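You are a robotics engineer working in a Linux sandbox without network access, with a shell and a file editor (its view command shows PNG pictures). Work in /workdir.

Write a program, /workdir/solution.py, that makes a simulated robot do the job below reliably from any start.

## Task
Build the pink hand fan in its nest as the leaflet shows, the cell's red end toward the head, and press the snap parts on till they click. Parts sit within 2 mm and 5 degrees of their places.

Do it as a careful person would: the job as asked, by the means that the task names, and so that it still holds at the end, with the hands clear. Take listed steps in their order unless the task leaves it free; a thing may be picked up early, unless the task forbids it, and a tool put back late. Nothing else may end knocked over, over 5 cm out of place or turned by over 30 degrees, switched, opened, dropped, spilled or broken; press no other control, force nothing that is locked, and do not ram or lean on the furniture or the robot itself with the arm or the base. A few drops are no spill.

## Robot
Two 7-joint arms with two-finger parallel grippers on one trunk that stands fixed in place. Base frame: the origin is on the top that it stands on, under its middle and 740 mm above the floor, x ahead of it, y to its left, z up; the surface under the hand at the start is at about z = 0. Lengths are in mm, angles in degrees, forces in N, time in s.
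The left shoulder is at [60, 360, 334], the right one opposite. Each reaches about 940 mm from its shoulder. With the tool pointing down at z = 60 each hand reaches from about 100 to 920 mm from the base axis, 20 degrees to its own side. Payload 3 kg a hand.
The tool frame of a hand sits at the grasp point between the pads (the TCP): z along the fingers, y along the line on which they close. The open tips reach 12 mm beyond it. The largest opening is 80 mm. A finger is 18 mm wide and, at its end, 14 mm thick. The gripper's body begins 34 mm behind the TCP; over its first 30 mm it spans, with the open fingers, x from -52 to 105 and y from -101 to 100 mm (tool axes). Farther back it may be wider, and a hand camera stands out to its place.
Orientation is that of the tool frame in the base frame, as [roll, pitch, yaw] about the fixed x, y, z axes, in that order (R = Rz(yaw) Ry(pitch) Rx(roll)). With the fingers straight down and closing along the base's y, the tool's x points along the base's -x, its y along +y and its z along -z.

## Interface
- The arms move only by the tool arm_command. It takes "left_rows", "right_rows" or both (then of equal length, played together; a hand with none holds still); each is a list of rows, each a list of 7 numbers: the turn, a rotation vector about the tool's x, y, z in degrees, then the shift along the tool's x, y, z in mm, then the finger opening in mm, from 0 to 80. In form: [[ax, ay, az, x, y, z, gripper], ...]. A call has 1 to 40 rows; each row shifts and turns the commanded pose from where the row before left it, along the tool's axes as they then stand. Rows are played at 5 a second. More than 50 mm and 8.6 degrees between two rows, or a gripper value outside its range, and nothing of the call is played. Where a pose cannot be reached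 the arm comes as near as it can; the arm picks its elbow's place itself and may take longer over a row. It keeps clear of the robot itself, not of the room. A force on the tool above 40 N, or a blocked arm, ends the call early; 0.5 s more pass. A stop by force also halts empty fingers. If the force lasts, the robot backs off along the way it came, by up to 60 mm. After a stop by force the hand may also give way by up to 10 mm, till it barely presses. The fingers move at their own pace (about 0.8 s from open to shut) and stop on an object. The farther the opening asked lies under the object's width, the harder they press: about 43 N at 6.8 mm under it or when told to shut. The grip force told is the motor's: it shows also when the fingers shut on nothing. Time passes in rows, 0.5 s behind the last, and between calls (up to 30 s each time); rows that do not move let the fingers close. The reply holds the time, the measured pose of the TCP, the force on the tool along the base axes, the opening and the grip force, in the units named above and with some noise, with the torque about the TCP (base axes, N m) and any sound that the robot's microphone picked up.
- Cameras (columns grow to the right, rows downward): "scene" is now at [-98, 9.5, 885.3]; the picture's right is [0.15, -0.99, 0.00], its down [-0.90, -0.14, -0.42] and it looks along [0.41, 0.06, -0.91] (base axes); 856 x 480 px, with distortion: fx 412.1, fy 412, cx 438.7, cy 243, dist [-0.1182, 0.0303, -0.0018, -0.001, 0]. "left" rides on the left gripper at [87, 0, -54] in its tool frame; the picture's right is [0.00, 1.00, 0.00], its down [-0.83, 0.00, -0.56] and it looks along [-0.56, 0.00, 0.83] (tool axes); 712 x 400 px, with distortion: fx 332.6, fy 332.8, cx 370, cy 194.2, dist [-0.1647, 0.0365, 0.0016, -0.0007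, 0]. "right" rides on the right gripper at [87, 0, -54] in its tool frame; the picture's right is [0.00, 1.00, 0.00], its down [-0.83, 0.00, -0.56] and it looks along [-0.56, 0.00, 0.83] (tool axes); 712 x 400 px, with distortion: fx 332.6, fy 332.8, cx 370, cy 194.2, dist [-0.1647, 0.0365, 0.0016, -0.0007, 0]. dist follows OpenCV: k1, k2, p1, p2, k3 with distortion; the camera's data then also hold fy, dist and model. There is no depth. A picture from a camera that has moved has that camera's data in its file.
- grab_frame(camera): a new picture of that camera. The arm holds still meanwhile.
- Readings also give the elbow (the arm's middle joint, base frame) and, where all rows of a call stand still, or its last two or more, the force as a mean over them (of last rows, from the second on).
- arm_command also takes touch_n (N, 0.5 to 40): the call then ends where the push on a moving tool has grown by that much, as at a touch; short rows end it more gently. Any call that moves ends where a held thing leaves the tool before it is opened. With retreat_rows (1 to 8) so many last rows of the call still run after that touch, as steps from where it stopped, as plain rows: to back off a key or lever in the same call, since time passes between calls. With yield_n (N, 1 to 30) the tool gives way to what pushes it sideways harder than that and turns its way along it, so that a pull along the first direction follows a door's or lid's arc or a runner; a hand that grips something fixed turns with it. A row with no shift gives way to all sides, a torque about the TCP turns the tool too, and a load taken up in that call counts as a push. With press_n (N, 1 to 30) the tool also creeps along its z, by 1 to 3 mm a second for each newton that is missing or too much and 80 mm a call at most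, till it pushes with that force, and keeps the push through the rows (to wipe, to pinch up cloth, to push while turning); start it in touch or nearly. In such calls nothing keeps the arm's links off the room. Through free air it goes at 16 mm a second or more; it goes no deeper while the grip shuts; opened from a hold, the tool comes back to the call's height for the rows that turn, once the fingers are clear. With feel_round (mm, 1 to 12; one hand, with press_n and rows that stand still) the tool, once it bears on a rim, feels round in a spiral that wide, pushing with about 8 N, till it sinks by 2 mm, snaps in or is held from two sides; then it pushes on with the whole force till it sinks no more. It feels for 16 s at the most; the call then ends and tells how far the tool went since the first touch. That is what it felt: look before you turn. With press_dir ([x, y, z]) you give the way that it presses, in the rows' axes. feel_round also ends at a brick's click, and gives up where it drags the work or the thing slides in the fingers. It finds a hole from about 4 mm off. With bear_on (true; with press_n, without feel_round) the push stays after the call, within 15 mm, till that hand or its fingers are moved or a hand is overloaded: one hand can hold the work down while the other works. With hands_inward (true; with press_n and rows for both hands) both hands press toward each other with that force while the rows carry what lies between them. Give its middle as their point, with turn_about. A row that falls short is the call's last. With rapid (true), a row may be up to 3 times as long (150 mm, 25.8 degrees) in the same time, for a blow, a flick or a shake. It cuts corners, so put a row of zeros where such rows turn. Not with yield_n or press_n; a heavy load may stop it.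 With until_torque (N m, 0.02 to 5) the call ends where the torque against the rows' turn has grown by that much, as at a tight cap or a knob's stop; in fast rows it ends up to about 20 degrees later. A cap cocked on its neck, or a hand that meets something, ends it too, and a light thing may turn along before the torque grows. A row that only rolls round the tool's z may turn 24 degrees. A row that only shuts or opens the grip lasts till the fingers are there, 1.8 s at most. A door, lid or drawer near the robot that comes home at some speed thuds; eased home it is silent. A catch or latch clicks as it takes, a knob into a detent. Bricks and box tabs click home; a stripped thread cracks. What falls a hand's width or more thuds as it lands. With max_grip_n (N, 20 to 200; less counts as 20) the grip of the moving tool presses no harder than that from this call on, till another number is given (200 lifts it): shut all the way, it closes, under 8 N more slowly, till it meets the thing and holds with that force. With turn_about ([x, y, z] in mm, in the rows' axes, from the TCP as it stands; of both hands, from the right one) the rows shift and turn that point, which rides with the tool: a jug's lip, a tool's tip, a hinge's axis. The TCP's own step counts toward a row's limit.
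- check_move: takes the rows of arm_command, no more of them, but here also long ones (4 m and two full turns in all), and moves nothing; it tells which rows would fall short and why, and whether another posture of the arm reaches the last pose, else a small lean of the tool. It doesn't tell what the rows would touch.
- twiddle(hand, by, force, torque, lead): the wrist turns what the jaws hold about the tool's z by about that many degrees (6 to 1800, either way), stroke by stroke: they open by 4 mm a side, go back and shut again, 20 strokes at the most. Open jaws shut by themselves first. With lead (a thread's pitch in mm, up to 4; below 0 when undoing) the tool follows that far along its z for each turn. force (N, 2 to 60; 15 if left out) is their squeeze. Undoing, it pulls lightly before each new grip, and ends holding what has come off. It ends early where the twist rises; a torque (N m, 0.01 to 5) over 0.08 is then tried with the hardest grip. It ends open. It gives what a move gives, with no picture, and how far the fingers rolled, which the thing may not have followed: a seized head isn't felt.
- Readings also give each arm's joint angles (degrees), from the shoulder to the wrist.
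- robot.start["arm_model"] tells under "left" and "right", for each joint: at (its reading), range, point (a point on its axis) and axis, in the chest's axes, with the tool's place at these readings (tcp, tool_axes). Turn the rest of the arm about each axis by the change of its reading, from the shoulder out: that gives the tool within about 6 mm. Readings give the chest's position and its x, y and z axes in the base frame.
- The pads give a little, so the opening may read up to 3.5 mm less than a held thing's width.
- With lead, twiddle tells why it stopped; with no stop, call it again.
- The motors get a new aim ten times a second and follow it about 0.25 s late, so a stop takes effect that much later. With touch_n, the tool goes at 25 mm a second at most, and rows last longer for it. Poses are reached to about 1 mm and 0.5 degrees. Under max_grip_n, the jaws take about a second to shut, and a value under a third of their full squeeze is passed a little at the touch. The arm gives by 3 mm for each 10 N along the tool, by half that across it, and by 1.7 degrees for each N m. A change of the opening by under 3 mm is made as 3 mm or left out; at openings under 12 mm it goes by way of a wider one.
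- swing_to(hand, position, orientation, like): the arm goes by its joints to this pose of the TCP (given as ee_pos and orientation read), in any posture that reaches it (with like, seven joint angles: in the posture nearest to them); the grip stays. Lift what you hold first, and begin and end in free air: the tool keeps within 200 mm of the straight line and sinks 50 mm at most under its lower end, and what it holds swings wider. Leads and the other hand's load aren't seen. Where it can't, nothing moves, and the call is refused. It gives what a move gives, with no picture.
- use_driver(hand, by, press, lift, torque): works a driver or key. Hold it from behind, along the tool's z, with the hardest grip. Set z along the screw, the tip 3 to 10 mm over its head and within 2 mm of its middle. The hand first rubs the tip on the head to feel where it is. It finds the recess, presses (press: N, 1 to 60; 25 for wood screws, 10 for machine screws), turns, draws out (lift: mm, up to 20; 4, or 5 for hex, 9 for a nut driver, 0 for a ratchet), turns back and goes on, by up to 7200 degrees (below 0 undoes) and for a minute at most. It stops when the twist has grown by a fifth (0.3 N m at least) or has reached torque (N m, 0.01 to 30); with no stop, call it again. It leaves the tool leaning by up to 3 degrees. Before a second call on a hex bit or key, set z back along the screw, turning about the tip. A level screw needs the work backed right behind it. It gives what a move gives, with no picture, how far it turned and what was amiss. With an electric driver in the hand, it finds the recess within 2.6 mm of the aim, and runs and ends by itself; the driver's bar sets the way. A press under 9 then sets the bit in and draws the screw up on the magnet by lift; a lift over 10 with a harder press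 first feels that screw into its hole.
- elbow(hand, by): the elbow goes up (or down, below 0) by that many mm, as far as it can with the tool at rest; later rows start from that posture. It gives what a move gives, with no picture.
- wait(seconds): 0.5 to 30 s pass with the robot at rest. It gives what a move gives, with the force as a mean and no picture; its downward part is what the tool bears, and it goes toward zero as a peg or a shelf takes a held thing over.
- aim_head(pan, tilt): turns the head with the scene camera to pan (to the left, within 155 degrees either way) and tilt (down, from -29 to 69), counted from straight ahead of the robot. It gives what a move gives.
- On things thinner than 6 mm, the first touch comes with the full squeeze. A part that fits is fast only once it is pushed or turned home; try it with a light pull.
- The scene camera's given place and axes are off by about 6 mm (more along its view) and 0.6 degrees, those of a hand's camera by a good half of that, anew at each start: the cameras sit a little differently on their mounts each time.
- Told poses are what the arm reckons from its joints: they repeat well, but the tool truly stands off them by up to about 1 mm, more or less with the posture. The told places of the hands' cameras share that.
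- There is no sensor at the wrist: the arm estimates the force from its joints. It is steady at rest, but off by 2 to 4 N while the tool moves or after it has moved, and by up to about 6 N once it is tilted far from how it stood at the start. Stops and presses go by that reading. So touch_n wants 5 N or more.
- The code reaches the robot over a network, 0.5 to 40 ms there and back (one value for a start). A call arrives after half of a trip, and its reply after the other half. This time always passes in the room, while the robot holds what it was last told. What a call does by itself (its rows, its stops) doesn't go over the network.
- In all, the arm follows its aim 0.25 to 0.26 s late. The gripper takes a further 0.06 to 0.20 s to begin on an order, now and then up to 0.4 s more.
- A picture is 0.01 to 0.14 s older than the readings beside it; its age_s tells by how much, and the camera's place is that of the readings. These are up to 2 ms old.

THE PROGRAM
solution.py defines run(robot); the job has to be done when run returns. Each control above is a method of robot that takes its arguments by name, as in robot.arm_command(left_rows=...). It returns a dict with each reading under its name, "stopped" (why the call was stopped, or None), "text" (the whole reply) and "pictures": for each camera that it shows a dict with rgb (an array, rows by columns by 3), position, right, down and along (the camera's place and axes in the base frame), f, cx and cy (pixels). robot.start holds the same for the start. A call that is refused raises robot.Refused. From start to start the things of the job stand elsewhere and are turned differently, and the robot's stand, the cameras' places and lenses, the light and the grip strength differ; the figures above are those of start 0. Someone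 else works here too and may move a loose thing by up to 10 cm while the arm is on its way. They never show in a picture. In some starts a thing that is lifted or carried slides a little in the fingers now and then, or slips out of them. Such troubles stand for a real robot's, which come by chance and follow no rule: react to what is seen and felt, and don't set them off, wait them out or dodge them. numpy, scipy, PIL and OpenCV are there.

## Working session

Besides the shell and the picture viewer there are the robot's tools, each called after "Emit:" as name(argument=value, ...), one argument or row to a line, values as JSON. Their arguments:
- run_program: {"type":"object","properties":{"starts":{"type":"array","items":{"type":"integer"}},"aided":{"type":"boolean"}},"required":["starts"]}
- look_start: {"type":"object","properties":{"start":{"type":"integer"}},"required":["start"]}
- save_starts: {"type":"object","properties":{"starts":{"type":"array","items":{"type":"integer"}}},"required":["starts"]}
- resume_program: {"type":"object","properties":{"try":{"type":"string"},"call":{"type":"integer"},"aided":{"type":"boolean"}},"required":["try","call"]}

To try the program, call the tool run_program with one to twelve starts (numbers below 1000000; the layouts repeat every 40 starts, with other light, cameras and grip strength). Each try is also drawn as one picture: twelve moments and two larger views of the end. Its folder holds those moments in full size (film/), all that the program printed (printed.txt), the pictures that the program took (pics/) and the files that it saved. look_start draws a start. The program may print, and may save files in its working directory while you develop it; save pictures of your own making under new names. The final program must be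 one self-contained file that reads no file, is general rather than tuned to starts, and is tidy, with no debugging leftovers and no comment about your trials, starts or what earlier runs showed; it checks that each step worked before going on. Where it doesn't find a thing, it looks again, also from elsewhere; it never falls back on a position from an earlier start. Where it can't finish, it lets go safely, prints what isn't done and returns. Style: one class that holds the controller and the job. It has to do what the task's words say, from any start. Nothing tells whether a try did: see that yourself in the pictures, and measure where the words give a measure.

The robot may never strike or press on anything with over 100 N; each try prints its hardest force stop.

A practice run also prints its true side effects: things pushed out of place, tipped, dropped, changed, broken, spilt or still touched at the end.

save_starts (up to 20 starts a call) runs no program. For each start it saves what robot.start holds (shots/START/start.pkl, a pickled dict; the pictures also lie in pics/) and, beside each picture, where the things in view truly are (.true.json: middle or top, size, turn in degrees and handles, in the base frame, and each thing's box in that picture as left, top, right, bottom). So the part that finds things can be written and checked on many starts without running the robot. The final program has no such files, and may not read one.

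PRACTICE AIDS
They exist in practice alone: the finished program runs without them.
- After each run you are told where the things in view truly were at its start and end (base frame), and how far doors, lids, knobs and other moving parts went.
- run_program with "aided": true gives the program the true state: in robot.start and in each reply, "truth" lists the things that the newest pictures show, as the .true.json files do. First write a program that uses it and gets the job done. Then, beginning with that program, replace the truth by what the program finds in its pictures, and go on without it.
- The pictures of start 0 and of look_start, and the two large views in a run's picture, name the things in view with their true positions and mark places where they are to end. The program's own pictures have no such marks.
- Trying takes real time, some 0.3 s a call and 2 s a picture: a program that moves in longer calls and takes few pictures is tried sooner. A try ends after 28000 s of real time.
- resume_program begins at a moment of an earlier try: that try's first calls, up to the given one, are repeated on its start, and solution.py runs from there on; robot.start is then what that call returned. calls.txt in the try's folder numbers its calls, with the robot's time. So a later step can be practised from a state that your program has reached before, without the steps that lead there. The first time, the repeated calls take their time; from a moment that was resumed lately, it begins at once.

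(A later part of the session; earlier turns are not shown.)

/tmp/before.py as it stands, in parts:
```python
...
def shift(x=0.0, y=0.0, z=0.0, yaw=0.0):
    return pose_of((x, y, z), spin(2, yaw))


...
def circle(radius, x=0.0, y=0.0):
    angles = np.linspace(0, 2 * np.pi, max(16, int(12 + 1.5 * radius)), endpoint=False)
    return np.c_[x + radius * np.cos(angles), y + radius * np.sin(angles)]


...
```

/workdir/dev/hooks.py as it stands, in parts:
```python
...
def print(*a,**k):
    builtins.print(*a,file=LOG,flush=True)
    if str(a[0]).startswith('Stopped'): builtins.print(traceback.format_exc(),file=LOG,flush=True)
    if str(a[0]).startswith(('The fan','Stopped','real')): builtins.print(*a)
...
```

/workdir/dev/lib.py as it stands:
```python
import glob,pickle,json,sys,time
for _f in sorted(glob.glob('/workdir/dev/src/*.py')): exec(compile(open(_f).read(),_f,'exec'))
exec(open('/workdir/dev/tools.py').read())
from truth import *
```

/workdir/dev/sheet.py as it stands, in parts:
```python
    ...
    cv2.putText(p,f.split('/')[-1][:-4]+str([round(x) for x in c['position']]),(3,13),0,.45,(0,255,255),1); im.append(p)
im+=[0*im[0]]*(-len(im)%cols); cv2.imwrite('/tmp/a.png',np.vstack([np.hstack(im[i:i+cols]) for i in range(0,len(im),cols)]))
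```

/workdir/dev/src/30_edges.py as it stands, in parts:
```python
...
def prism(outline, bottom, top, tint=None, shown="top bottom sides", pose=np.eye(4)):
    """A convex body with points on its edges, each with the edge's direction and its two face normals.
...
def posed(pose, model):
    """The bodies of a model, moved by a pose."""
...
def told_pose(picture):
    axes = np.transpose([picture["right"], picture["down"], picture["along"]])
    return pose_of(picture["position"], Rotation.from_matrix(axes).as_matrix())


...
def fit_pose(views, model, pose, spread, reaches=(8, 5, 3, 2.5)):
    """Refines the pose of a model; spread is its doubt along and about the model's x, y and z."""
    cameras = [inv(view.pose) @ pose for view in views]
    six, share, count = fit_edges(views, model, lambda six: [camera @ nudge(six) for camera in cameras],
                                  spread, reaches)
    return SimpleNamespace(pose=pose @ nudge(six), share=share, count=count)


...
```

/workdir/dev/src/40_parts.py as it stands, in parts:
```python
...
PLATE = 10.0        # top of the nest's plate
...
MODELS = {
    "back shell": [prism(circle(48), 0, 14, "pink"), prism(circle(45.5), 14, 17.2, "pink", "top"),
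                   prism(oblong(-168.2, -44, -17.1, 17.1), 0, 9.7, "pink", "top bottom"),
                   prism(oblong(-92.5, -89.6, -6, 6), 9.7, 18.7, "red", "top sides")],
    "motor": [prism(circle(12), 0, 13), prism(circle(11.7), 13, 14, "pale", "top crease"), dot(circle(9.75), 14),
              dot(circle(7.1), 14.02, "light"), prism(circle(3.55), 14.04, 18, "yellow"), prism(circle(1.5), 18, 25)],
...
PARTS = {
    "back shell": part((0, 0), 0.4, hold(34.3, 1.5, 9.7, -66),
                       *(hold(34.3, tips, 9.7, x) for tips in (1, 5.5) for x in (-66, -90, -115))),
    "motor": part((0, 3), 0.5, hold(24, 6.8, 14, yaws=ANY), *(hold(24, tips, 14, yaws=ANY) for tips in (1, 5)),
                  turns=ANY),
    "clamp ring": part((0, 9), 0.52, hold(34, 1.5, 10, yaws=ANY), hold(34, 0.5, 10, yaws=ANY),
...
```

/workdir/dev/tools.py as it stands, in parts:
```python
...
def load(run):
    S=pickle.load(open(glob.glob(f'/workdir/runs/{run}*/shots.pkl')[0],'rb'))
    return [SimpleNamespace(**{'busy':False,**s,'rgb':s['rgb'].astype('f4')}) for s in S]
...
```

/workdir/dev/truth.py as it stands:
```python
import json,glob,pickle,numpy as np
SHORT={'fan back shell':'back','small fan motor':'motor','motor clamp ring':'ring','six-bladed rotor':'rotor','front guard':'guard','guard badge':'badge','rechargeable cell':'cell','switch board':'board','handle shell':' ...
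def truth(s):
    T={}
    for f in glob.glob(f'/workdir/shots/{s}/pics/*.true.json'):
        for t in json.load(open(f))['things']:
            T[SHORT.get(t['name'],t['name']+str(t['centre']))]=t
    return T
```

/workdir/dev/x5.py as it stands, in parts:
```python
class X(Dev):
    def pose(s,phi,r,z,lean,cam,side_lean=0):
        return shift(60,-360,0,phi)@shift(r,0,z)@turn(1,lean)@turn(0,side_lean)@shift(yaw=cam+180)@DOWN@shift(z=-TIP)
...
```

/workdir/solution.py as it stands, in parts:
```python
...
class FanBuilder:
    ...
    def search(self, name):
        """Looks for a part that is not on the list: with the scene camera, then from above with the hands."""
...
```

View /tmp/verify_052.png

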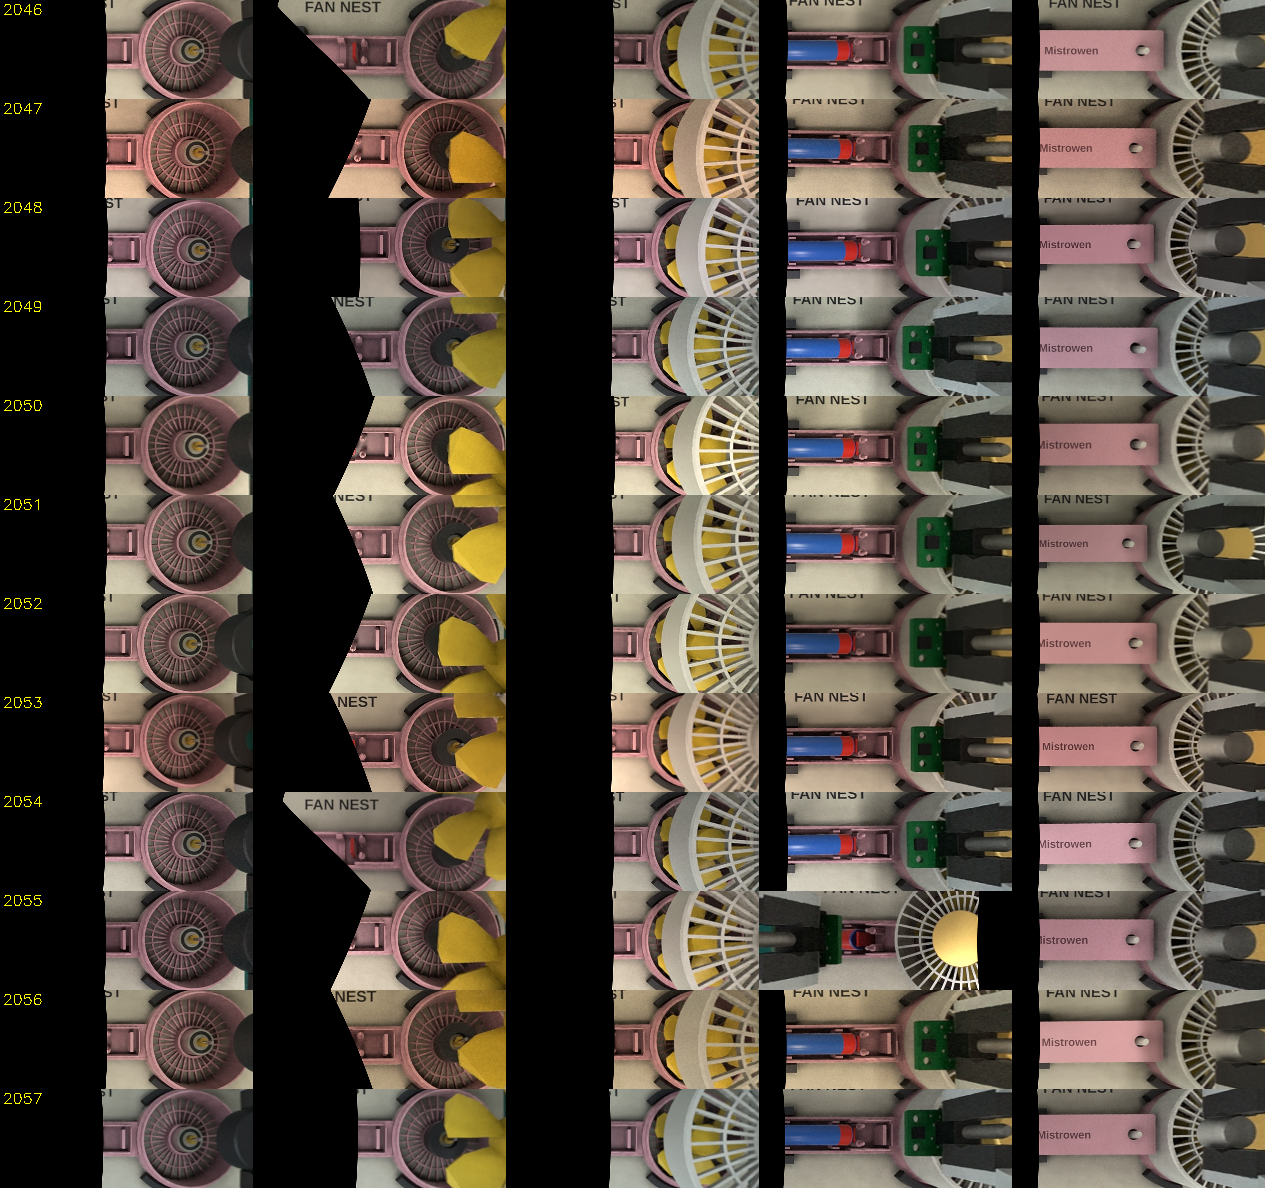

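```bash
cd /workdir && cat dev/t_stem.py; ls runs/052_start2049/pics | tail -6; cat runs/052_start2049/pics/$(ls runs/052_start2049/pics | grep json | tail -1); ls runs/052_start2049/film
```

```text
"""t_stem.py RUNS: offset of the switch's stem (after the cover) and of the button (at the end) from their places"""
from lib import *
import re,multiprocessing as mp
STEM=[prism(circle(3),29.5,32.8,'light','top sides')]
def one(f):
    log=open(f.replace('shots.pkl','log.txt')).read()
    if 'The fan is built' not in log: return
    S=[SimpleNamespace(**s) for s in pickle.load(open(f,'rb'))]; out=[]
    for tag,model in (('over push button',posed(shift(-68),STEM)),('final',posed(PARTS['push button'].seat,MODELS['push button']))):
        L=[s for s in S if s.tag==tag]
        if not L: out.append(np.zeros(2)); continue
        v=L[-1]; v.rgb=v.rgb.astype('f4'); b=FanBuilder.__new__(FanBuilder); b.built=v.built; b.nest_for=v.nest_for; b.fan=v.fan
        if v.held: v.covers=v.covers+posed(inv(v.mount)@v.held['pose'],MODELS[v.held['name']])
        p=b.fit_fan(v)
        cov=fit_pose([v],posed(PARTS['handle shell'].seat,MODELS['handle shell'][:1]),p,[1,1,.02,.01,.01,.5],(4,2.5,2.5))
        st=fit_pose([v],model,cov.pose,[2,2,.02,.01,.01,.01],(6,4,2.5,2.5)); out.append((inv(cov.pose)@st.pose)[:2,3])
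    return f.split('/')[3][9:],*out
if __name__=='__main__':
    F=sorted(sum((glob.glob(f'/workdir/runs/{r}_start*/shots.pkl') for r in sys.argv[1:]),[]))
    R=[r for r in mp.Pool(2).map(one,F,1) if r]; np.set_printoptions(precision=1)
    print([r[0] for r in R])
    for k,n in ((1,'stem'),(2,'button')): print(n,'x',np.array([r[k][0] for r in R]),'y',np.array([r[k][1] for r in R]))
421_right.json
421_right.png
429_right.json
429_right.png
435_right.json
435_right.png
{"position": [258.8, 29.2, 154.4], "right": [-0.0064, 1.0, 0.0026], "down": [0.8237, 0.0038, 0.5671], "along": [0.567, 0.0057, -0.8237], "f": 332.6, "cx": 370.0, "cy": 194.2, "fy": 332.8, "dist": [-0.1647, 0.0365, 0.0016, -0.0007, 0], "model": "radial", "age_s": 0.122}00_0s.png
01_29s.png
02_59s.png
03_82s.png
04_107s.png
05_135s.png
06_169s.png
07_210s.png
08_263s.png
09_325s.png
10_406s.png
11_492s.png
```

```bash
cd /workdir && cat dev/lib.py | head -30; python - <<'E'
import re
s=open('/workdir/solution.py').read()
for n in ('fit_fan','snap','__init__'):
    m=re.search(r'\n    def %s\(.*?(?=\n    def |\Z)'%n,s,re.S); print(m.group(0))
for n in ('view_of','fit_pose'):
    m=re.search(r'\ndef %s\(.*?(?=\ndef |\Z)'%n,s,re.S); print(m.group(0)[:1500] if m else None)
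E
python - <<'E'
import glob,json,cv2,numpy as np
out=[]
for st in (2048,2049,2050):
    f=sorted(glob.glob(f'/workdir/runs/052_start{st}/pics/*.json'))[-1]; c=json.load(open(f))
    p=np.array(c['position']); a=np.array(c['along']); dn=np.array(c['down']); t=p-86.6*(-0.562*a-0.827*dn)+53.6*(0.827*a-0.562*dn)
    xs,ys=np.meshgrid(np.arange(-16,20,.1)+t[0],-np.arange(-18,18,.1)+t[1])
    q=np.stack([xs,ys,38+0*xs],-1)-p; q=q@np.array([c['right'],c['down'],c['along']]).T
    K=np.array([[c['f'],0,c['cx']],[0,c['fy'],c['cy']],[0,0,1]])
    uv=cv2.projectPoints(q.reshape(-1,3),np.zeros(3),np.zeros(3),K,np.array(c['dist'],float))[0].reshape(*xs.shape,2).astype('f4')
    im=cv2.remap(cv2.imread(f[:-5]+'.png'),uv,None,cv2.INTER_CUBIC); cv2.putText(im,str(st),(4,20),0,.7,(0,255,255),2); out.append(im)
cv2.imwrite('/tmp/a.png',np.hstack(out))
E
```

```text
import glob,pickle,json,sys,time
for _f in sorted(glob.glob('/workdir/dev/src/*.py')): exec(compile(open(_f).read(),_f,'exec'))
exec(open('/workdir/dev/tools.py').read())
from truth import *

    def fit_fan(self, view):
        """The pose in a hand's view of the back shell, which has some play in the nest, or of its place there."""
        fan = [body for name in self.built for body in posed(PARTS[name].seat, MODELS[name])]
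        covers, nest = [solid(body.corners) for body in fan], self.nest_for[view.camera]
        fit = fit_pose([view], NEST + posed(self.fan, covers), nest, [1.2, 1.2, 0.6, 0.02, 0.02, 0.2], (8, 5, 3, 2.5))
        nest = fit.pose if fit.share > 0.6 and fit.count > 40 else nest
        if fan:
            shell = len(MODELS["back shell"])
            blocks = posed(shift(z=-PLATE), [solid(body.corners) for body in NEST])
            fit = fit_pose([view], blocks + fan[:shell] + covers[shell:], nest @ shift(z=PLATE),
                           [0.5, 0.8, 0.02, 0.01, 0.01, 0.4], (4, 2.5, 2.5))
            self.fan = inv(nest) @ fit.pose if fit.share > 0.6 else shift(z=PLATE)
        return nest @ self.fan


    def snap(self, camera):
        """Takes a picture and returns it as a view."""
        if camera in SIDES:
            self.call("wait", seconds=0.5)
        return self.view_of(camera, self.call("grab_frame", camera=camera)["pictures"][camera])


    def __init__(self, robot):
        self.robot = robot
        self.state = dict(robot.start)
        self.opening = {side: 80.0 for side in SIDES}
        self.aim = {}               # where a hand is commanded to be, as far as that is known
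        self.trail = {side: [] for side in SIDES}   # postures that each arm has swung from
        self.shunned = {side: [] for side in SIDES}  # postures that an arm did not get to
        self.bumps = 0
        self.mount = {side: inv(self.tool(side)) @ told_pose(robot.start["pictures"][side]) for side in SIDES}
        self.mount["scene"] = np.eye(4)
        self.gains = {camera: np.ones(3) for camera in self.mount}
        self.nest = None            # pose of the nest
        self.nest_for = {}          # pose of the nest as each arm with a calibrated camera reckons it
        self.fan = shift(z=PLATE)   # pose of the back shell in the nest
        self.room = ROBOT_BODY      # bodies that stay where they are
        self.leaflet = None
        self.flat = footprints()    # map cells on which nothing unknown stands
        self.clutter = None         # distance from each map cell to anything that is not known to be flat
        self.places = {}            # pose of each part that lies loose
        self.misled = []            # names and places that did not stand a closer look
        self.slipped = set()        # names of parts that have slipped from a hand
        self.built = []             # names of the parts that sit in the fan
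        self.barred = []            # sides and tool poses of grips that did not work
        self.clicked = False
        self.held = None            # side, name and pose in the tool of the part in a hand

    # ------------------------------------------------------------ readings and short moves

None

def fit_pose(views, model, pose, spread, reaches=(8, 5, 3, 2.5)):
    """Refines the pose of a model; spread is its doubt along and about the model's x, y and z."""
    cameras = [inv(view.pose) @ pose for view in views]
    six, share, count = fit_edges(views, model, lambda six: [camera @ nudge(six) for camera in cameras],
                                  spread, reaches)
    return SimpleNamespace(pose=pose @ nudge(six), share=share, count=count)
```

View /tmp/a.png

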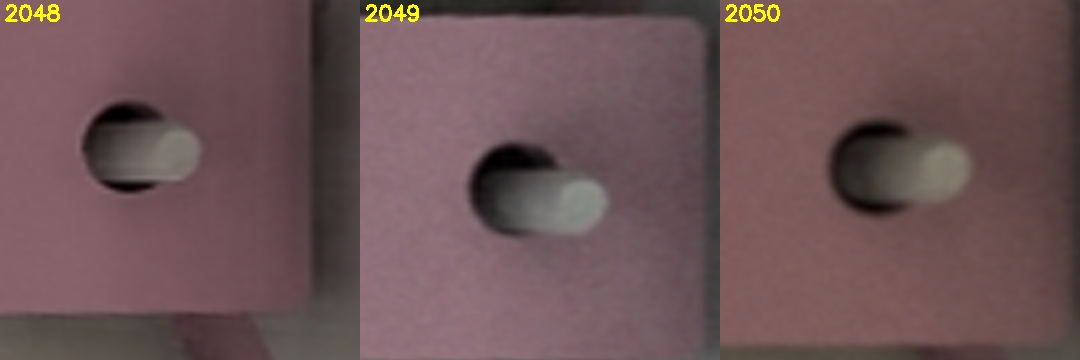

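```bash
cd /workdir && python - <<'E'
import re
s=open('/workdir/solution.py').read()
for n in ('view_of',):
    m=re.search(r'\n    def %s\(.*?(?=\n    def |\Z)'%n,s,re.S); print(m.group(0))
m=re.search(r'\n    "switch board": .*?(?=\n    "handle)',s,re.S); print(m.group(0))
m=re.search(r'\n    "handle shell": .*?(?=\n}\n)',s,re.S); print(m.group(0))
E
sed -n 172,184p dev/src/40_parts.py; grep -n "^def " dev/tools.py
```

```text
    def view_of(self, camera, picture):
        """A picture in even colours, with its camera's pose and lens and with the bodies that cover part of it."""
        rgb = (picture["rgb"] * self.gains[camera]).astype(np.float32)
        mat = rgb[::4, ::4][is_mat(rgb[::4, ::4])]
        if len(mat) > 500:
            rgb *= np.float32(PALETTE["mat"][0][1] / np.median(mat[:, 1]))
        carrier = self.tool(camera) if camera in SIDES else told_pose(picture)
        view = SimpleNamespace(camera=camera, pose=carrier @ self.mount[camera], rgb=rgb,
                               focal=np.array([picture["f"], picture["fy"]]), dist=picture["dist"],
                               centre=np.array([picture["cx"], picture["cy"]]), covers=[])
        if camera in SIDES:
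            view.covers = posed(inv(self.mount[camera]), finger_bodies(self.state[camera + "_grip_width"]))
        return view


    "switch board": [prism(oblong(-20, 12, -12, 12), 0, 1.6, "green", "top bottom"),
                     prism(oblong(-6, 6, -6, 6), 1.6, 9.3, "black"), prism(circle(3), 9.3, 18.8, "light", "top sides"),
                     prism(oblong(-18, -12.4, -3, 3), 1.6, 2.6, "black", "top bottom"),
                     *(dot(circle(2, -15, y)[::2], 1.6) for y in (7.5, -7.5))],

    "handle shell": [prism(oblong(-59.3, 59.3, -17.1, 17.1), 0, 17.4, "pink"), dot(circle(4.5, 40.5), 17.4)],
    "push button": [prism(circle(7.5), 0.4, 8, "light", "bottom sides"), prism(circle(7.15), 8, 9, "light", "top")],
                  turns=ANY, snaps=1.5, thumb=(10, 0)),
    "cell": part((-126.6, 4.6), 0.42, hold(18, 6.5, 13),
                 *(hold(18, tips, 13, x) for tips in (1.5, 6.5) for x in (0, 12, -12, 23, -23)),
                 *(hold(65, tips, 18, yaws=LENGTHWISE) for tips in (3, 11.5)), snaps=5.2, thumb=(18, 0), rides=True),
    "switch board": part((-68, 14), 0.3, hold(12, 3, 9.3), hold(12, 2.5, 9.3, yaws=range(0, 360, 90)),
                         hold(6, 10.5, 18.8, yaws=ANY), rides=True, gentle=True),
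    "handle shell": part((-108.5, 10.2), 0.55, hold(34, 4, 17.4),
                         *(hold(34, tips, 17.4, x) for tips in (2, 11.5) for x in (0, 25, -25, 45, -45)),
                         snaps=1.5, thumb=(17, 0), shy=2.5, gentle=True),
    "push button": part((-68, 28), 0.62, hold(15, 2, 9, yaws=ANY), hold(15, 0.3, 9, yaws=ANY),
                        turns=ACROSS, snaps=1.5, thumb=(9, 0)),
}
MODELS["cell rest"] = CELL_REST
2:def show(im,gain=1.0): return np.clip(im[...,::-1]*gain,0,255).astype('u1').copy()
3:def overlay(view,model,pose,size=400,reach=2.5,gain=1.0,pad=12):
14:def sheet(ims,n,path='/workdir/pics/a.png'):
16:def six(T): return np.r_[T[:3,3],turn_vector(T)]
17:def startview(s,cam='scene',gain=1.3):
23:def upright(im): return np.ascontiguousarray(im[::-1,::-1])
26:def load(run):
29:def load_rigid(run):
40:def wire(im,v,b,col,M):
46:def crop(v,P,half,size,gain=1.2,bodies=()):
```

```bash
cd /workdir/dev && cat > t_stem2.py <<'E'
"""t_stem2.py RUNS: stem offset from the cover's hole, from the last picture of an unaided try"""
from lib import *
STEM=[prism(circle(3),29.5,32.8,'light','top sides')]
COVER=posed(PARTS['handle shell'].seat,MODELS['handle shell'])
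ims=[]
for d in sorted(sum((glob.glob(f'/workdir/runs/{r}_start*') for r in sys.argv[1:]),[])):
    f=sorted(glob.glob(d+'/pics/*.json'))[-1]; c=json.load(open(f))
    v=SimpleNamespace(camera='x',pose=told_pose(c),rgb=cv2.imread(f[:-5]+'.png')[...,::-1].astype('f4'),focal=np.array([c['f'],c['fy']]),dist=c['dist'],centre=np.array([c['cx'],c['cy']]),covers=[])
    p=np.array(c['position']); a=np.array(c['along']); dn=np.array(c['down']); t=p-86.6*(-0.562*a-0.827*dn)+53.6*(0.827*a-0.562*dn)
    fan=shift(t[0]+68,t[1],PLATE)
    v.rgb*=np.float32(130/np.percentile(v.rgb,75))
    cov=fit_pose([v],COVER,fan,[2,2,1.5,.3,.3,1],(12,8,5,3,2.5,2.5))
    st=fit_pose([v],posed(shift(-68),STEM),cov.pose,[2,2,.02,.01,.01,.01],(8,6,4,2.5,2.5)); o=(inv(cov.pose)@st.pose)[:2,3]
    print(d[-4:],o.round(1),'|%.1f|'%norm(o),'share %.2f %.2f'%(cov.share,st.share),'cover z %.1f'%(cov.pose[2,3]-PLATE))
E
python t_stem2.py 051 052
```

```text
2034 [0.2 0.4] |0.4| share 0.88 0.80 cover z 1.7
2035 [0.4 0.2] |0.4| share 0.91 0.80 cover z 1.8
2036 [ 0.3 -0.4] |0.5| share 0.89 0.80 cover z 6.1
2037 [0.2 0.5] |0.5| share 0.91 0.80 cover z 2.9
2038 [-0.1 -0.8] |0.8| share 0.88 0.80 cover z -0.3
2039 [ 0.2 -0.1] |0.3| share 0.91 0.80 cover z 1.8
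2040 [-0.3 -0.8] |0.8| share 0.88 0.80 cover z -3.8
2041 [ 0.1 -0.2] |0.2| share 0.90 0.80 cover z 1.0
2042 [0.4 0.1] |0.4| share 0.91 0.90 cover z -1.6
2043 [-0.  -0.5] |0.5| share 0.94 0.80 cover z 0.5
2044 [0.2 0.3] |0.4| share 0.89 0.90 cover z 2.9
2045 [ 0.3 -0.1] |0.4| share 0.93 0.90 cover z -7.4
2046 [-0.3 -0. ] |0.3| share 0.91 0.90 cover z 1.9
2047 [ 0.1 -0.3] |0.3| share 0.89 0.80 cover z -0.6
2048 [ 0.4 -0.6] |0.7| share 0.91 0.90 cover z -2.6
2049 [ 1.7 -1.3] |2.1| share 0.94 0.90 cover z 1.4
2050 [ 1.7 -0.1] |1.7| share 0.95 0.80 cover z 4.5
2051 [ 0.1 -0.6] |0.6| share 0.89 0.80 cover z -8.7
2052 [0.1 0.1] |0.1| share 0.90 0.90 cover z 2.8
2053 [0.4 0.1] |0.5| share 0.91 0.90 cover z -2.2
2054 [-0.2 -0.4] |0.5| share 0.89 0.80 cover z 1.4
2055 [-0.2  0. ] |0.2| share 0.90 0.90 cover z 2.7
2056 [-0.2 -0.2] |0.3| share 0.91 0.80 cover z 3.8
2057 [ 0.3 -0.4] |0.5| share 0.92 0.90 cover z 1.1
```

```bash
cd /workdir; ls dev; cat dev/x_stem.py
```

```text
backcams.pkl
base.py
build.py
dims.py
e1.py
e2.py
e3.py
e4.py
ed.py
edge.py
ee
f_nest.py
f_parts.py
f_parts2.py
f_parts3.py
fx37.pkl
hooks.py
kin.py
lib.py
lint.py
mk_top.py
mkresume.py
nest37.pkl
nests.pkl
pic.py
post.pkl
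replay.py
resume.py
sheet.py
sm
src
t.py
t1.py
t2.py
t3.py
t_2030.py
t_44.py
t_absent.py
t_cal.py
t_det.py
t_dim.py
t_edge.py
t_ex.py
t_false.py
t_fan.py
t_final.py
t_fit.py
t_grip.py
t_held.py
t_leaf.py
t_map.py
t_mot.py
t_n267.py
t_nb.py
t_nest.py
t_nest2.py
t_nrank.py
t_onrest.py
t_ov.py
t_pics.py
t_pics2.py
t_plan.py
t_r2.py
t_r3.py
t_r41.py
t_r67.py
t_ref.py
t_right.py
t_room.py
t_slide.py
t_spot.py
t_stem.py
t_stem2.py
t_tmp.py
t_top.py
t_x.py
tl
tools.py
truth.py
tt
v_tmp.py
verify.py
vt.py
x1.py
x2.py
x3.py
x4.py
x5.py
x6.py
x_stem.py
x_top.py
STEM=[prism(circle(3),29.5,32.8,'light','top sides')]
class Dev2(Dev):
    def gauge(s,side,label,model,covered=True):
        s.tag='gauge '+label; v=s.snap(side); built=s.built; s.built=list(PARTS)[:9]; fan=s.fan; p=s.fit_fan(v); s.built=built; s.fan=fan
        cov=fit_pose([v],posed(PARTS['handle shell'].seat,MODELS['handle shell'][:1]),p,[1,1,1,.01,.01,.5],(4,2.5,2.5))
        st=fit_pose([v],model,cov.pose,[2,2,.02,.01,.01,.01],(6,4,2.5,2.5)); t=s.truth['switch board']; u=s.truth['back shell']
        print('  GAUGE',label,(inv(cov.pose)@st.pose)[:2,3].round(1),np.subtract(t['centre'],u['centre'])[:2]+(12,0),t['yaw']-u['yaw'],t['tilt'],t['foot_top_z'])
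    def let_go(s,side,slack=9):
        n=s.held and s.held.name; super().let_go(side,slack)
        if n=='handle shell' and s.tag.startswith('over'): s.gauge(side,'released',posed(shift(-68),STEM))
    def insert(s):
        n=s.held.name; side=s.held.side; r=super().insert()
        if r and n=='handle shell': s.set_fingers(side,43); s.gauge(side,'pressed',posed(shift(-68),STEM))
        if r and n=='push button':
            B=posed(PARTS[n].seat,MODELS[n]); s.set_fingers(side,26); s.gauge(side,'final',B); goal=s.goal; up=s.tool(side)
        return r
Dev=Dev2
```

```bash
cd /workdir && python - <<'E'
import re
s=open('/workdir/solution.py').read()
m=re.search(r'\nMODELS = \{.*?(?=\n    "motor")',s,re.S); print(m.group(0))
for n in ('let_go','glide','set_fingers','install','build','call'):
    m=re.search(r'\n    def %s\(.*?(?=\n    def |\Z)'%n,s,re.S); print(m.group(0))
m=re.search(r'\ndef hold\(.*?(?=\nPARTS)',s,re.S); print(m.group(0))
E
```

```text
MODELS = {
    "back shell": [prism(circle(48), 0, 14, "pink"), prism(circle(45.5), 14, 17.2, "pink", "top"),
                   prism(oblong(-168.2, -44, -17.1, 17.1), 0, 9.7, "pink", "top bottom"),
                   prism(oblong(-92.5, -89.6, -6, 6), 9.7, 18.7, "red", "top sides")],

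    def let_go(self, side, slack=9):
        """Opens the fingers a little and draws the hand up."""
        self.set_fingers(side, self.state[side + "_grip_width"] + slack)
        self.held = None
        self.glide(side, shift(z=HOVER) @ self.tool(side), 12)


    def glide(self, side, goal, step=20.0, **options):
        """Moves a hand in a straight line and tells whether it got there."""
        for _ in range(3):
            reply = self.call("arm_command", **{side + "_rows": self.rows_to(side, goal, step)}, **options)
            if options or "left the tool" not in str(reply["stopped"]):
                break
        miss = inv(goal) @ self.tool(side)
        if not reply["stopped"] and norm(miss[:3, 3]) < 2:
            self.aim[side] = goal @ nudge(0.35 * np.r_[miss[:3, 3], turn_vector(miss)])
        return not reply["stopped"] and norm(miss[:3, 3]) < 4


    def set_fingers(self, side, opening):
        self.opening[side] = float(opening)
        return self.call("arm_command", **{side + "_rows": [[0, 0, 0, 0, 0, 0, self.opening[side]]]})

    # ------------------------------------------------------------ long moves


    def install(self, name):
        """Takes a part and fits it, over again where something goes amiss."""
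        tried = set()
        for _ in range(10):
            grip = self.hover_over(name, True)
            if grip is None:
                other = next((other for other in self.culprits(name) if other not in tried), name)
                if other != name:
                    self.move_aside(other)
                elif name in self.places and name not in tried:
                    self.doubt(name, self.places.pop(name))
                else:
                    amiss = "can't be reached" if name in self.places else "was not found"
                    raise RuntimeError(f"the {name} {amiss}")
                tried.add(other)
            elif self.take(name, grip) and grip.direct and self.insert():
                return
            if self.holds():
                self.put_aside()
        raise RuntimeError(f"the {name} would not go into its place")


    def build(self):
        """Does the whole job. Where it can't, it says what is left and sets down what it holds."""
        try:
            self.get_bearings()
            for side in SIDES:
                self.rise(side)
            for side in SIDES:
                self.calibrate(side)
            self.survey()
            self.clear_the_way()
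            for name in PARTS:
                self.install(name)
            print("The fan is built.")
        except Exception as trouble:
            print(f"Stopped: {trouble}. Not fitted: {', '.join(name for name in PARTS if name not in self.built)}.")
        self.stand_clear()


    def call(self, control, **arguments):
        reply = getattr(self.robot, control)(**arguments)
        self.state.update(reply)
        if control not in ("wait", "grab_frame"):
            self.aim = {}
        self.clicked |= any(word in str(reply.get("heard")) for word in ("snap", "click"))
        return reply


def hold(width, tips, top, x=0, yaws=ACROSS):
    """A way to hold a part: the width between the pads, how low the fingertips go, how high the part is there,
    the place along the part and the yaws of the hand."""
    return SimpleNamespace(width=width, tips=tips, top=top, x=x, yaws=yaws)


def part(seat, least, main, *spare, turns=(0,), snaps=0, thumb=(0, 0), rides=False, shy=0, gentle=False):
    """How a part is handled.

    seat: x and z of its place in the back shell. turns: the yaws at which it may go there.
    least: the lowest colour score worth a closer look. rides: whether it is apt to lie on other things.
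    main: the hold that serves to fit it. spare: holds that only get it out of a tight spot.
    snaps: how far it stands proud of its seat before it clicks in, if it does.
    thumb: height of its top and the opening of the fingers that press on it.
    shy: how far from the fan's head it keeps while it comes down past it.
    gentle: whether it is let go without a push, which could wedge the switch board on its pegs.
    """
    return SimpleNamespace(seat=shift(seat[0], 0, seat[1]), least=least, main=main, spare=spare or [main], turns=turns,
                           round=len(turns) > 1, snaps=snaps, thumb=thumb, rides=rides, shy=shy, gentle=gentle)


# In the order of the leaflet.
```

```bash
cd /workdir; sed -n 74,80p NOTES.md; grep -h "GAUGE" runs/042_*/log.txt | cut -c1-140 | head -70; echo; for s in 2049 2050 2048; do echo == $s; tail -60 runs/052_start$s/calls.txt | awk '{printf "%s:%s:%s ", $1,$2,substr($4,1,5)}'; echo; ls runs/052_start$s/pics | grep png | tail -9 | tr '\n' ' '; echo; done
```

```text
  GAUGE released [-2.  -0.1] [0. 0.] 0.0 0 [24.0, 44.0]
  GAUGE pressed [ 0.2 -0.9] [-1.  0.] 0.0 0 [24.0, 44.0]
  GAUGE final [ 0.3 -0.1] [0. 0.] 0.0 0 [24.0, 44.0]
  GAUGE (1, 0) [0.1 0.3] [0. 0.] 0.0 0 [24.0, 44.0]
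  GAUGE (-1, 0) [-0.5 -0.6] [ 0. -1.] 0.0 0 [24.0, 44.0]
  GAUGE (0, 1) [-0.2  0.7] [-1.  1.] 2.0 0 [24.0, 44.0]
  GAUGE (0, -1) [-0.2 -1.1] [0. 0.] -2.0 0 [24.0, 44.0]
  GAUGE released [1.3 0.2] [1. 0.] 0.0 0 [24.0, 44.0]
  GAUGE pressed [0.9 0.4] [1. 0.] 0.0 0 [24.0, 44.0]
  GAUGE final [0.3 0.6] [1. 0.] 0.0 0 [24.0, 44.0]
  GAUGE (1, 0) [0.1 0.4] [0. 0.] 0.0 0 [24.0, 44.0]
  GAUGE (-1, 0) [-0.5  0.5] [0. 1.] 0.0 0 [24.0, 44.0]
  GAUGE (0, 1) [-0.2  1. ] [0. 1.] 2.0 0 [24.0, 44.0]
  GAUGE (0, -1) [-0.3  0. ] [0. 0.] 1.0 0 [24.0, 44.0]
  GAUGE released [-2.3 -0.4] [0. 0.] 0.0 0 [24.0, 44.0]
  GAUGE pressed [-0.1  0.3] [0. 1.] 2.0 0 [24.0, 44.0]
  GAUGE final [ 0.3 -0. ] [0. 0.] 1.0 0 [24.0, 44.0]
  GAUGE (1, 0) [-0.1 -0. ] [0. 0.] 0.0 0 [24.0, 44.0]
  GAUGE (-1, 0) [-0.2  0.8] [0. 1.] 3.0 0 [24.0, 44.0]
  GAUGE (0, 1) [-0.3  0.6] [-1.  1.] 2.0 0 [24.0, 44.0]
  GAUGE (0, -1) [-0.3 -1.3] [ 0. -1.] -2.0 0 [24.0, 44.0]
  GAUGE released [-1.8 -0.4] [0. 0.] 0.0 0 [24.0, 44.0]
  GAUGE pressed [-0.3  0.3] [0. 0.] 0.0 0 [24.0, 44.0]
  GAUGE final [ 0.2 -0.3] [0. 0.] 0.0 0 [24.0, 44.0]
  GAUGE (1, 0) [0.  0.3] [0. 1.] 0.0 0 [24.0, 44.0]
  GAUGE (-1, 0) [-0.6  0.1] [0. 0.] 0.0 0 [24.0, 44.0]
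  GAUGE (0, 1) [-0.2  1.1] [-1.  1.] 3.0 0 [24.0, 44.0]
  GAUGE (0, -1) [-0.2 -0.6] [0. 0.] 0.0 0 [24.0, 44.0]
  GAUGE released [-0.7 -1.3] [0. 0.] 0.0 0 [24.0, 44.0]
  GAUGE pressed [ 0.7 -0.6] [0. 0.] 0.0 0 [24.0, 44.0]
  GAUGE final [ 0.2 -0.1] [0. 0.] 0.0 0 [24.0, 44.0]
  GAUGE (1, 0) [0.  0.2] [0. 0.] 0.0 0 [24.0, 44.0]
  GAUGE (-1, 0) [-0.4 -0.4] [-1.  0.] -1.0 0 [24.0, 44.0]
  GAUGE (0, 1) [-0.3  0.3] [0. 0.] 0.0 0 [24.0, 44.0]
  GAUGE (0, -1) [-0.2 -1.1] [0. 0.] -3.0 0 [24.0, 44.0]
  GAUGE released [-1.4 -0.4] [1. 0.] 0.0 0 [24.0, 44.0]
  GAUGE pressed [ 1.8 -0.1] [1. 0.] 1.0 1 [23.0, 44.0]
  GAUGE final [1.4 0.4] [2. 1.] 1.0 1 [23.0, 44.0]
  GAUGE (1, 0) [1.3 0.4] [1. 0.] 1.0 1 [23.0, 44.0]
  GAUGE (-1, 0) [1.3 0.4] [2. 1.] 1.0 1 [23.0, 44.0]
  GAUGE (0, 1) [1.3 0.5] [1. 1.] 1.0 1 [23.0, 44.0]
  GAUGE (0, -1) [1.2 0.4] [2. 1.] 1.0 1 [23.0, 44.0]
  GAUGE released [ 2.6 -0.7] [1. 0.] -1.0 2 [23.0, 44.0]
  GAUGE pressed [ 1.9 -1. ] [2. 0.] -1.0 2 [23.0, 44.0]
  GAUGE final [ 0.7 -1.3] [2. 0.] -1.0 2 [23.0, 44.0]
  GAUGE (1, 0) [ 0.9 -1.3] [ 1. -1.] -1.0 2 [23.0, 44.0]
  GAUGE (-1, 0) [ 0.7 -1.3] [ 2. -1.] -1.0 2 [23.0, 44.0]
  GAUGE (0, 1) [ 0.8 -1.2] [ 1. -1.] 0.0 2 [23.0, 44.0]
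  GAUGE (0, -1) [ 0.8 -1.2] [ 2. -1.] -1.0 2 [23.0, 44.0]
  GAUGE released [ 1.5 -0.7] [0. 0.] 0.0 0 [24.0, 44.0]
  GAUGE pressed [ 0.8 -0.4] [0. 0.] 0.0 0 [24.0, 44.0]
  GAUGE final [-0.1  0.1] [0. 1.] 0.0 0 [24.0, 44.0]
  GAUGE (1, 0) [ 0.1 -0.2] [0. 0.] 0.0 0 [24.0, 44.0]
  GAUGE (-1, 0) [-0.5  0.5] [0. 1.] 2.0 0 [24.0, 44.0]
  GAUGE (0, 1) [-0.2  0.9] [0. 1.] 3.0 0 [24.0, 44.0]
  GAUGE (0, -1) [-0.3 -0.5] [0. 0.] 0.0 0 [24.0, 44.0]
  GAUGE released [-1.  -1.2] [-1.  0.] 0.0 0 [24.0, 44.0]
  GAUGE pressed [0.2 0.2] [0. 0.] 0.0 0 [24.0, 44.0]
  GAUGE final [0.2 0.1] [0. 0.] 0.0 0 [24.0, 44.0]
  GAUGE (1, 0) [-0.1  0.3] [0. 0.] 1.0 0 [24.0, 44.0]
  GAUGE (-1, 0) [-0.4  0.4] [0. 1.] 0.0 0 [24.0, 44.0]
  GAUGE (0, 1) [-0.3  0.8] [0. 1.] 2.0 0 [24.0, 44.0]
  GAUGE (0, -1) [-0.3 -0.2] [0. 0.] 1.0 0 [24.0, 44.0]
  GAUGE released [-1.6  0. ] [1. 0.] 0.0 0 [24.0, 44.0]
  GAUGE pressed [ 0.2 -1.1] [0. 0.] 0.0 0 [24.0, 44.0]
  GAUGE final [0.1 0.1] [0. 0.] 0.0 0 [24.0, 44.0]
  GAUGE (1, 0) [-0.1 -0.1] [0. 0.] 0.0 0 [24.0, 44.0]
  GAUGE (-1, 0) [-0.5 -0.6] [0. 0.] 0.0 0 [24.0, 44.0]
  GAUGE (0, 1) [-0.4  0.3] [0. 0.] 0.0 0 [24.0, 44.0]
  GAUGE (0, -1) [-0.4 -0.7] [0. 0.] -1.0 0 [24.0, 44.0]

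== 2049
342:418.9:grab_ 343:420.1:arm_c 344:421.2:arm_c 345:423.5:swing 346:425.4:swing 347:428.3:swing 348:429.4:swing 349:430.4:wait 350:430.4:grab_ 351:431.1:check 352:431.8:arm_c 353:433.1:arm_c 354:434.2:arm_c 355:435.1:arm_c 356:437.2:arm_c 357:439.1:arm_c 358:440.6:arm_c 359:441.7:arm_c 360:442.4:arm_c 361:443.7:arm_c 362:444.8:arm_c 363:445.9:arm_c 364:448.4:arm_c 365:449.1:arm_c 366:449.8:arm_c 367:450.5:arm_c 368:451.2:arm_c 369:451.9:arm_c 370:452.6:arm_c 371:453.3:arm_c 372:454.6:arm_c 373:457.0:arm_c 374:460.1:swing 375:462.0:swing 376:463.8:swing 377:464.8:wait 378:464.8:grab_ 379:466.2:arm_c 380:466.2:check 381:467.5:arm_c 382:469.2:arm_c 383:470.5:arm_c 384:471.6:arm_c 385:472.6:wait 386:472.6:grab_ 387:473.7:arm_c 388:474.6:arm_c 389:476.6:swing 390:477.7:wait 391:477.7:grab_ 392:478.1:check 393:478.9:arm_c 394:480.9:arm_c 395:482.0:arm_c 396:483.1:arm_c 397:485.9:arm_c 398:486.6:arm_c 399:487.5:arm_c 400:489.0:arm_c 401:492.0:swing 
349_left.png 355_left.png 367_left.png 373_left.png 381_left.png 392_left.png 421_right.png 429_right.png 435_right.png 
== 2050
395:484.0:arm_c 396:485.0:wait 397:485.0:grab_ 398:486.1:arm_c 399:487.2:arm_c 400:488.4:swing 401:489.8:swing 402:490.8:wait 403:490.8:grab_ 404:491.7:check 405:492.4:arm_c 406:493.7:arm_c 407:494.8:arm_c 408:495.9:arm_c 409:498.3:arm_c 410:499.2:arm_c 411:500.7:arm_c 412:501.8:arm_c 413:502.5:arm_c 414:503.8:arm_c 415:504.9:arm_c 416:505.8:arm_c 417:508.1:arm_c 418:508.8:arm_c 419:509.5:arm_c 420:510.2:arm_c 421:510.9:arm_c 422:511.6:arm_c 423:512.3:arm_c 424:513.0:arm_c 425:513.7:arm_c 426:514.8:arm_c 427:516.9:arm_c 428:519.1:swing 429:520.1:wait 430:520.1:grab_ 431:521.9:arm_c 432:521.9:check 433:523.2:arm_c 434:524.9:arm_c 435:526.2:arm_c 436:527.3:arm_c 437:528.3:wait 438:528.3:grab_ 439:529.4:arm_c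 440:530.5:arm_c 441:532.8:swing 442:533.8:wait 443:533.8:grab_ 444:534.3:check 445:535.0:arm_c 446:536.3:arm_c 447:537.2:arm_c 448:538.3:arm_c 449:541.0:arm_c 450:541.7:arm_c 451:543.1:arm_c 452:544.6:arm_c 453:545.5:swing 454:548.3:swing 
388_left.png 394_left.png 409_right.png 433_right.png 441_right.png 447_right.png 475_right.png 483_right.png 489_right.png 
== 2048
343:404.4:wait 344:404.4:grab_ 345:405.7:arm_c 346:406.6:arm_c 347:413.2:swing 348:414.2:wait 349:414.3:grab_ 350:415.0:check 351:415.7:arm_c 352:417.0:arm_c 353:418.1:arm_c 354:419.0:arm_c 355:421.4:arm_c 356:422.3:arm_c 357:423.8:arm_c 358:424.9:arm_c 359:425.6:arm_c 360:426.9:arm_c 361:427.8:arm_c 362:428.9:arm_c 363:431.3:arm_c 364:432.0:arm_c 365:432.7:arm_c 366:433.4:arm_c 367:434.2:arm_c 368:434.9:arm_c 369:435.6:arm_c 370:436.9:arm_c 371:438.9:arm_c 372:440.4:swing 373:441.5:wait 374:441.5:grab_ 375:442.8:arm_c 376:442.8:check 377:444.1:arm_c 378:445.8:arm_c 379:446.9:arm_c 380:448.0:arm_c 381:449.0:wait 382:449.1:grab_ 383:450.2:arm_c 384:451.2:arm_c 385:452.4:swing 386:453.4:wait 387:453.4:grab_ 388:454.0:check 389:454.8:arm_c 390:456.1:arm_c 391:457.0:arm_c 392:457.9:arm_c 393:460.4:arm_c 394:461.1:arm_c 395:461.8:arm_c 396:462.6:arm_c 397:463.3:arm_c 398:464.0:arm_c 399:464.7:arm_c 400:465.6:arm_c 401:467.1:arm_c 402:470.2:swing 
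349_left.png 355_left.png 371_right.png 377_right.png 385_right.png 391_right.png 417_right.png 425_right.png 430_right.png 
```

```bash
cd /workdir && sed -n 318,343p runs/052_start2049/calls.txt | awk '{printf "%s:%s:%s ", $1,$2,substr($4,1,5)}'; echo; cat > solution.py <<'E'
def run(robot):
    for cam in ("left", "right", "scene"):
        r = robot.grab_frame(camera=cam)
        for t in r.get("truth") or []:
            if t["name"] in ("switch board", "fan back shell", "handle shell"):
                print(cam, t["name"], t["centre"], t["yaw"], t["tilt"], t["foot_top_z"])
    print(r["time"], r["left_ee_pos"], r["right_ee_pos"])
E
```

```text
318:385.6:check 319:386.3:arm_c 320:387.6:arm_c 321:388.5:arm_c 322:389.6:arm_c 323:391.7:arm_c 324:392.6:arm_c 325:394.1:arm_c 326:395.1:arm_c 327:399.3:swing 328:400.3:wait 329:400.3:grab_ 330:401.4:arm_c 331:405.6:swing 332:410.2:swing 333:411.2:wait 334:411.2:grab_ 335:412.2:arm_c 336:412.2:check 337:413.5:arm_c 338:415.2:arm_c 339:416.3:arm_c 340:417.9:arm_c 341:418.9:wait 342:418.9:grab_ 343:420.1:arm_c 
```

Emit:
resume_program(
  try="052_start2049",
  call=373,
  aided=true,
)

```text
start 2049: the program crashed; ended at 456 s after 3 calls; force stops 0; side effects: none; picture: runs/053_start2049/film.png
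truly, at the start (base frame, mm): fan back shell middle [361.0, 213.0, 10.0], turned -102.0 degrees; small fan motor middle [412.0, -299.0, 13.0], turned 78.0 degrees; switch board middle [217.0, -228.0, 10.0], turned 97.0 degrees; motor clamp ring middle [425.0, -78.0, 5.0], turned 73.0 degrees; six-bladed rotor middle [550.0, -281.0, 7.0], turned 82.0 degrees; front guard middle [466.0, 361.0, 16.0], turned -76.0 degrees; guard badge middle [137.0, -80.0, 5.0], turned 129.0 degrees; rechargeable cell middle [290.0, -384.0, 9.0], turned -91.0 degrees; handle shell middle [261.0, 352.0, 9.0], turned -124.0 degrees; push button middle [191.0, 84.0, 5.0], turned 25.0 degrees; hand fan leaflet middle [627.0, 30.0, 133.0], turned -90.0 degrees; unfinished fan middle [381.0, -463.0, 34.0], turned -93.0 degrees; unfinished fan middle [466.0, -548.0, 34.0], turned -87.0 degrees; cell rest middle [288.0, -135.0, 9.0], turned -90.0 degrees
truly, at the end (base frame, mm): fan back shell middle [353.0, 30.0, 20.0], turned -90.0 degrees; switch board middle [341.0, 29.0, 34.0], turned -92.0 degrees; six-bladed rotor middle [413.0, 30.0, 37.0], turned 150.0 degrees; front guard middle [413.0, 30.0, 40.0], turned -76.0 degrees; guard badge middle [413.0, 30.0, 53.0], turned 129.0 degrees; handle shell middle [305.0, 30.0, 29.0], turned -90.0 degrees; push button middle [191.0, 84.0, 5.0], turned 25.0 degrees; cell rest middle [288.0, -135.0, 9.0], turned -90.0 degrees; hand fan leaflet middle [627.0, 30.0, 133.0], turned -90.0 degrees
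left fan back shell [353.0, 30.0, 20.0] -90.0 0 [10.0, 30.0]
left switch board [341.0, 29.0, 34.0] -92.0 0 [24.0, 44.0]
left handle shell [305.0, 30.0, 29.0] -90.0 0 [20.0, 38.0]
right fan back shell [353.0, 30.0, 20.0] -90.0 0 [10.0, 30.0]
right switch board [341.0, 29.0, 34.0] -92.0 0 [24.0, 44.0]
right handle shell [305.0, 30.0, 29.0] -90.0 0 [20.0, 38.0]
scene fan back shell [353.0, 30.0, 20.0] -90.0 0 [10.0, 30.0]
scene switch board [341.0, 29.0, 34.0] -92.0 0 [24.0, 44.0]
scene handle shell [305.0, 30.0, 29.0] -90.0 0 [20.0, 38.0]
Traceback (most recent call last):
  File "solution.py", line 7, in run
    print(r["time"], r["left_ee_pos"], r["right_ee_pos"])
          ~^^^^^^^^
KeyError: 'time'
```

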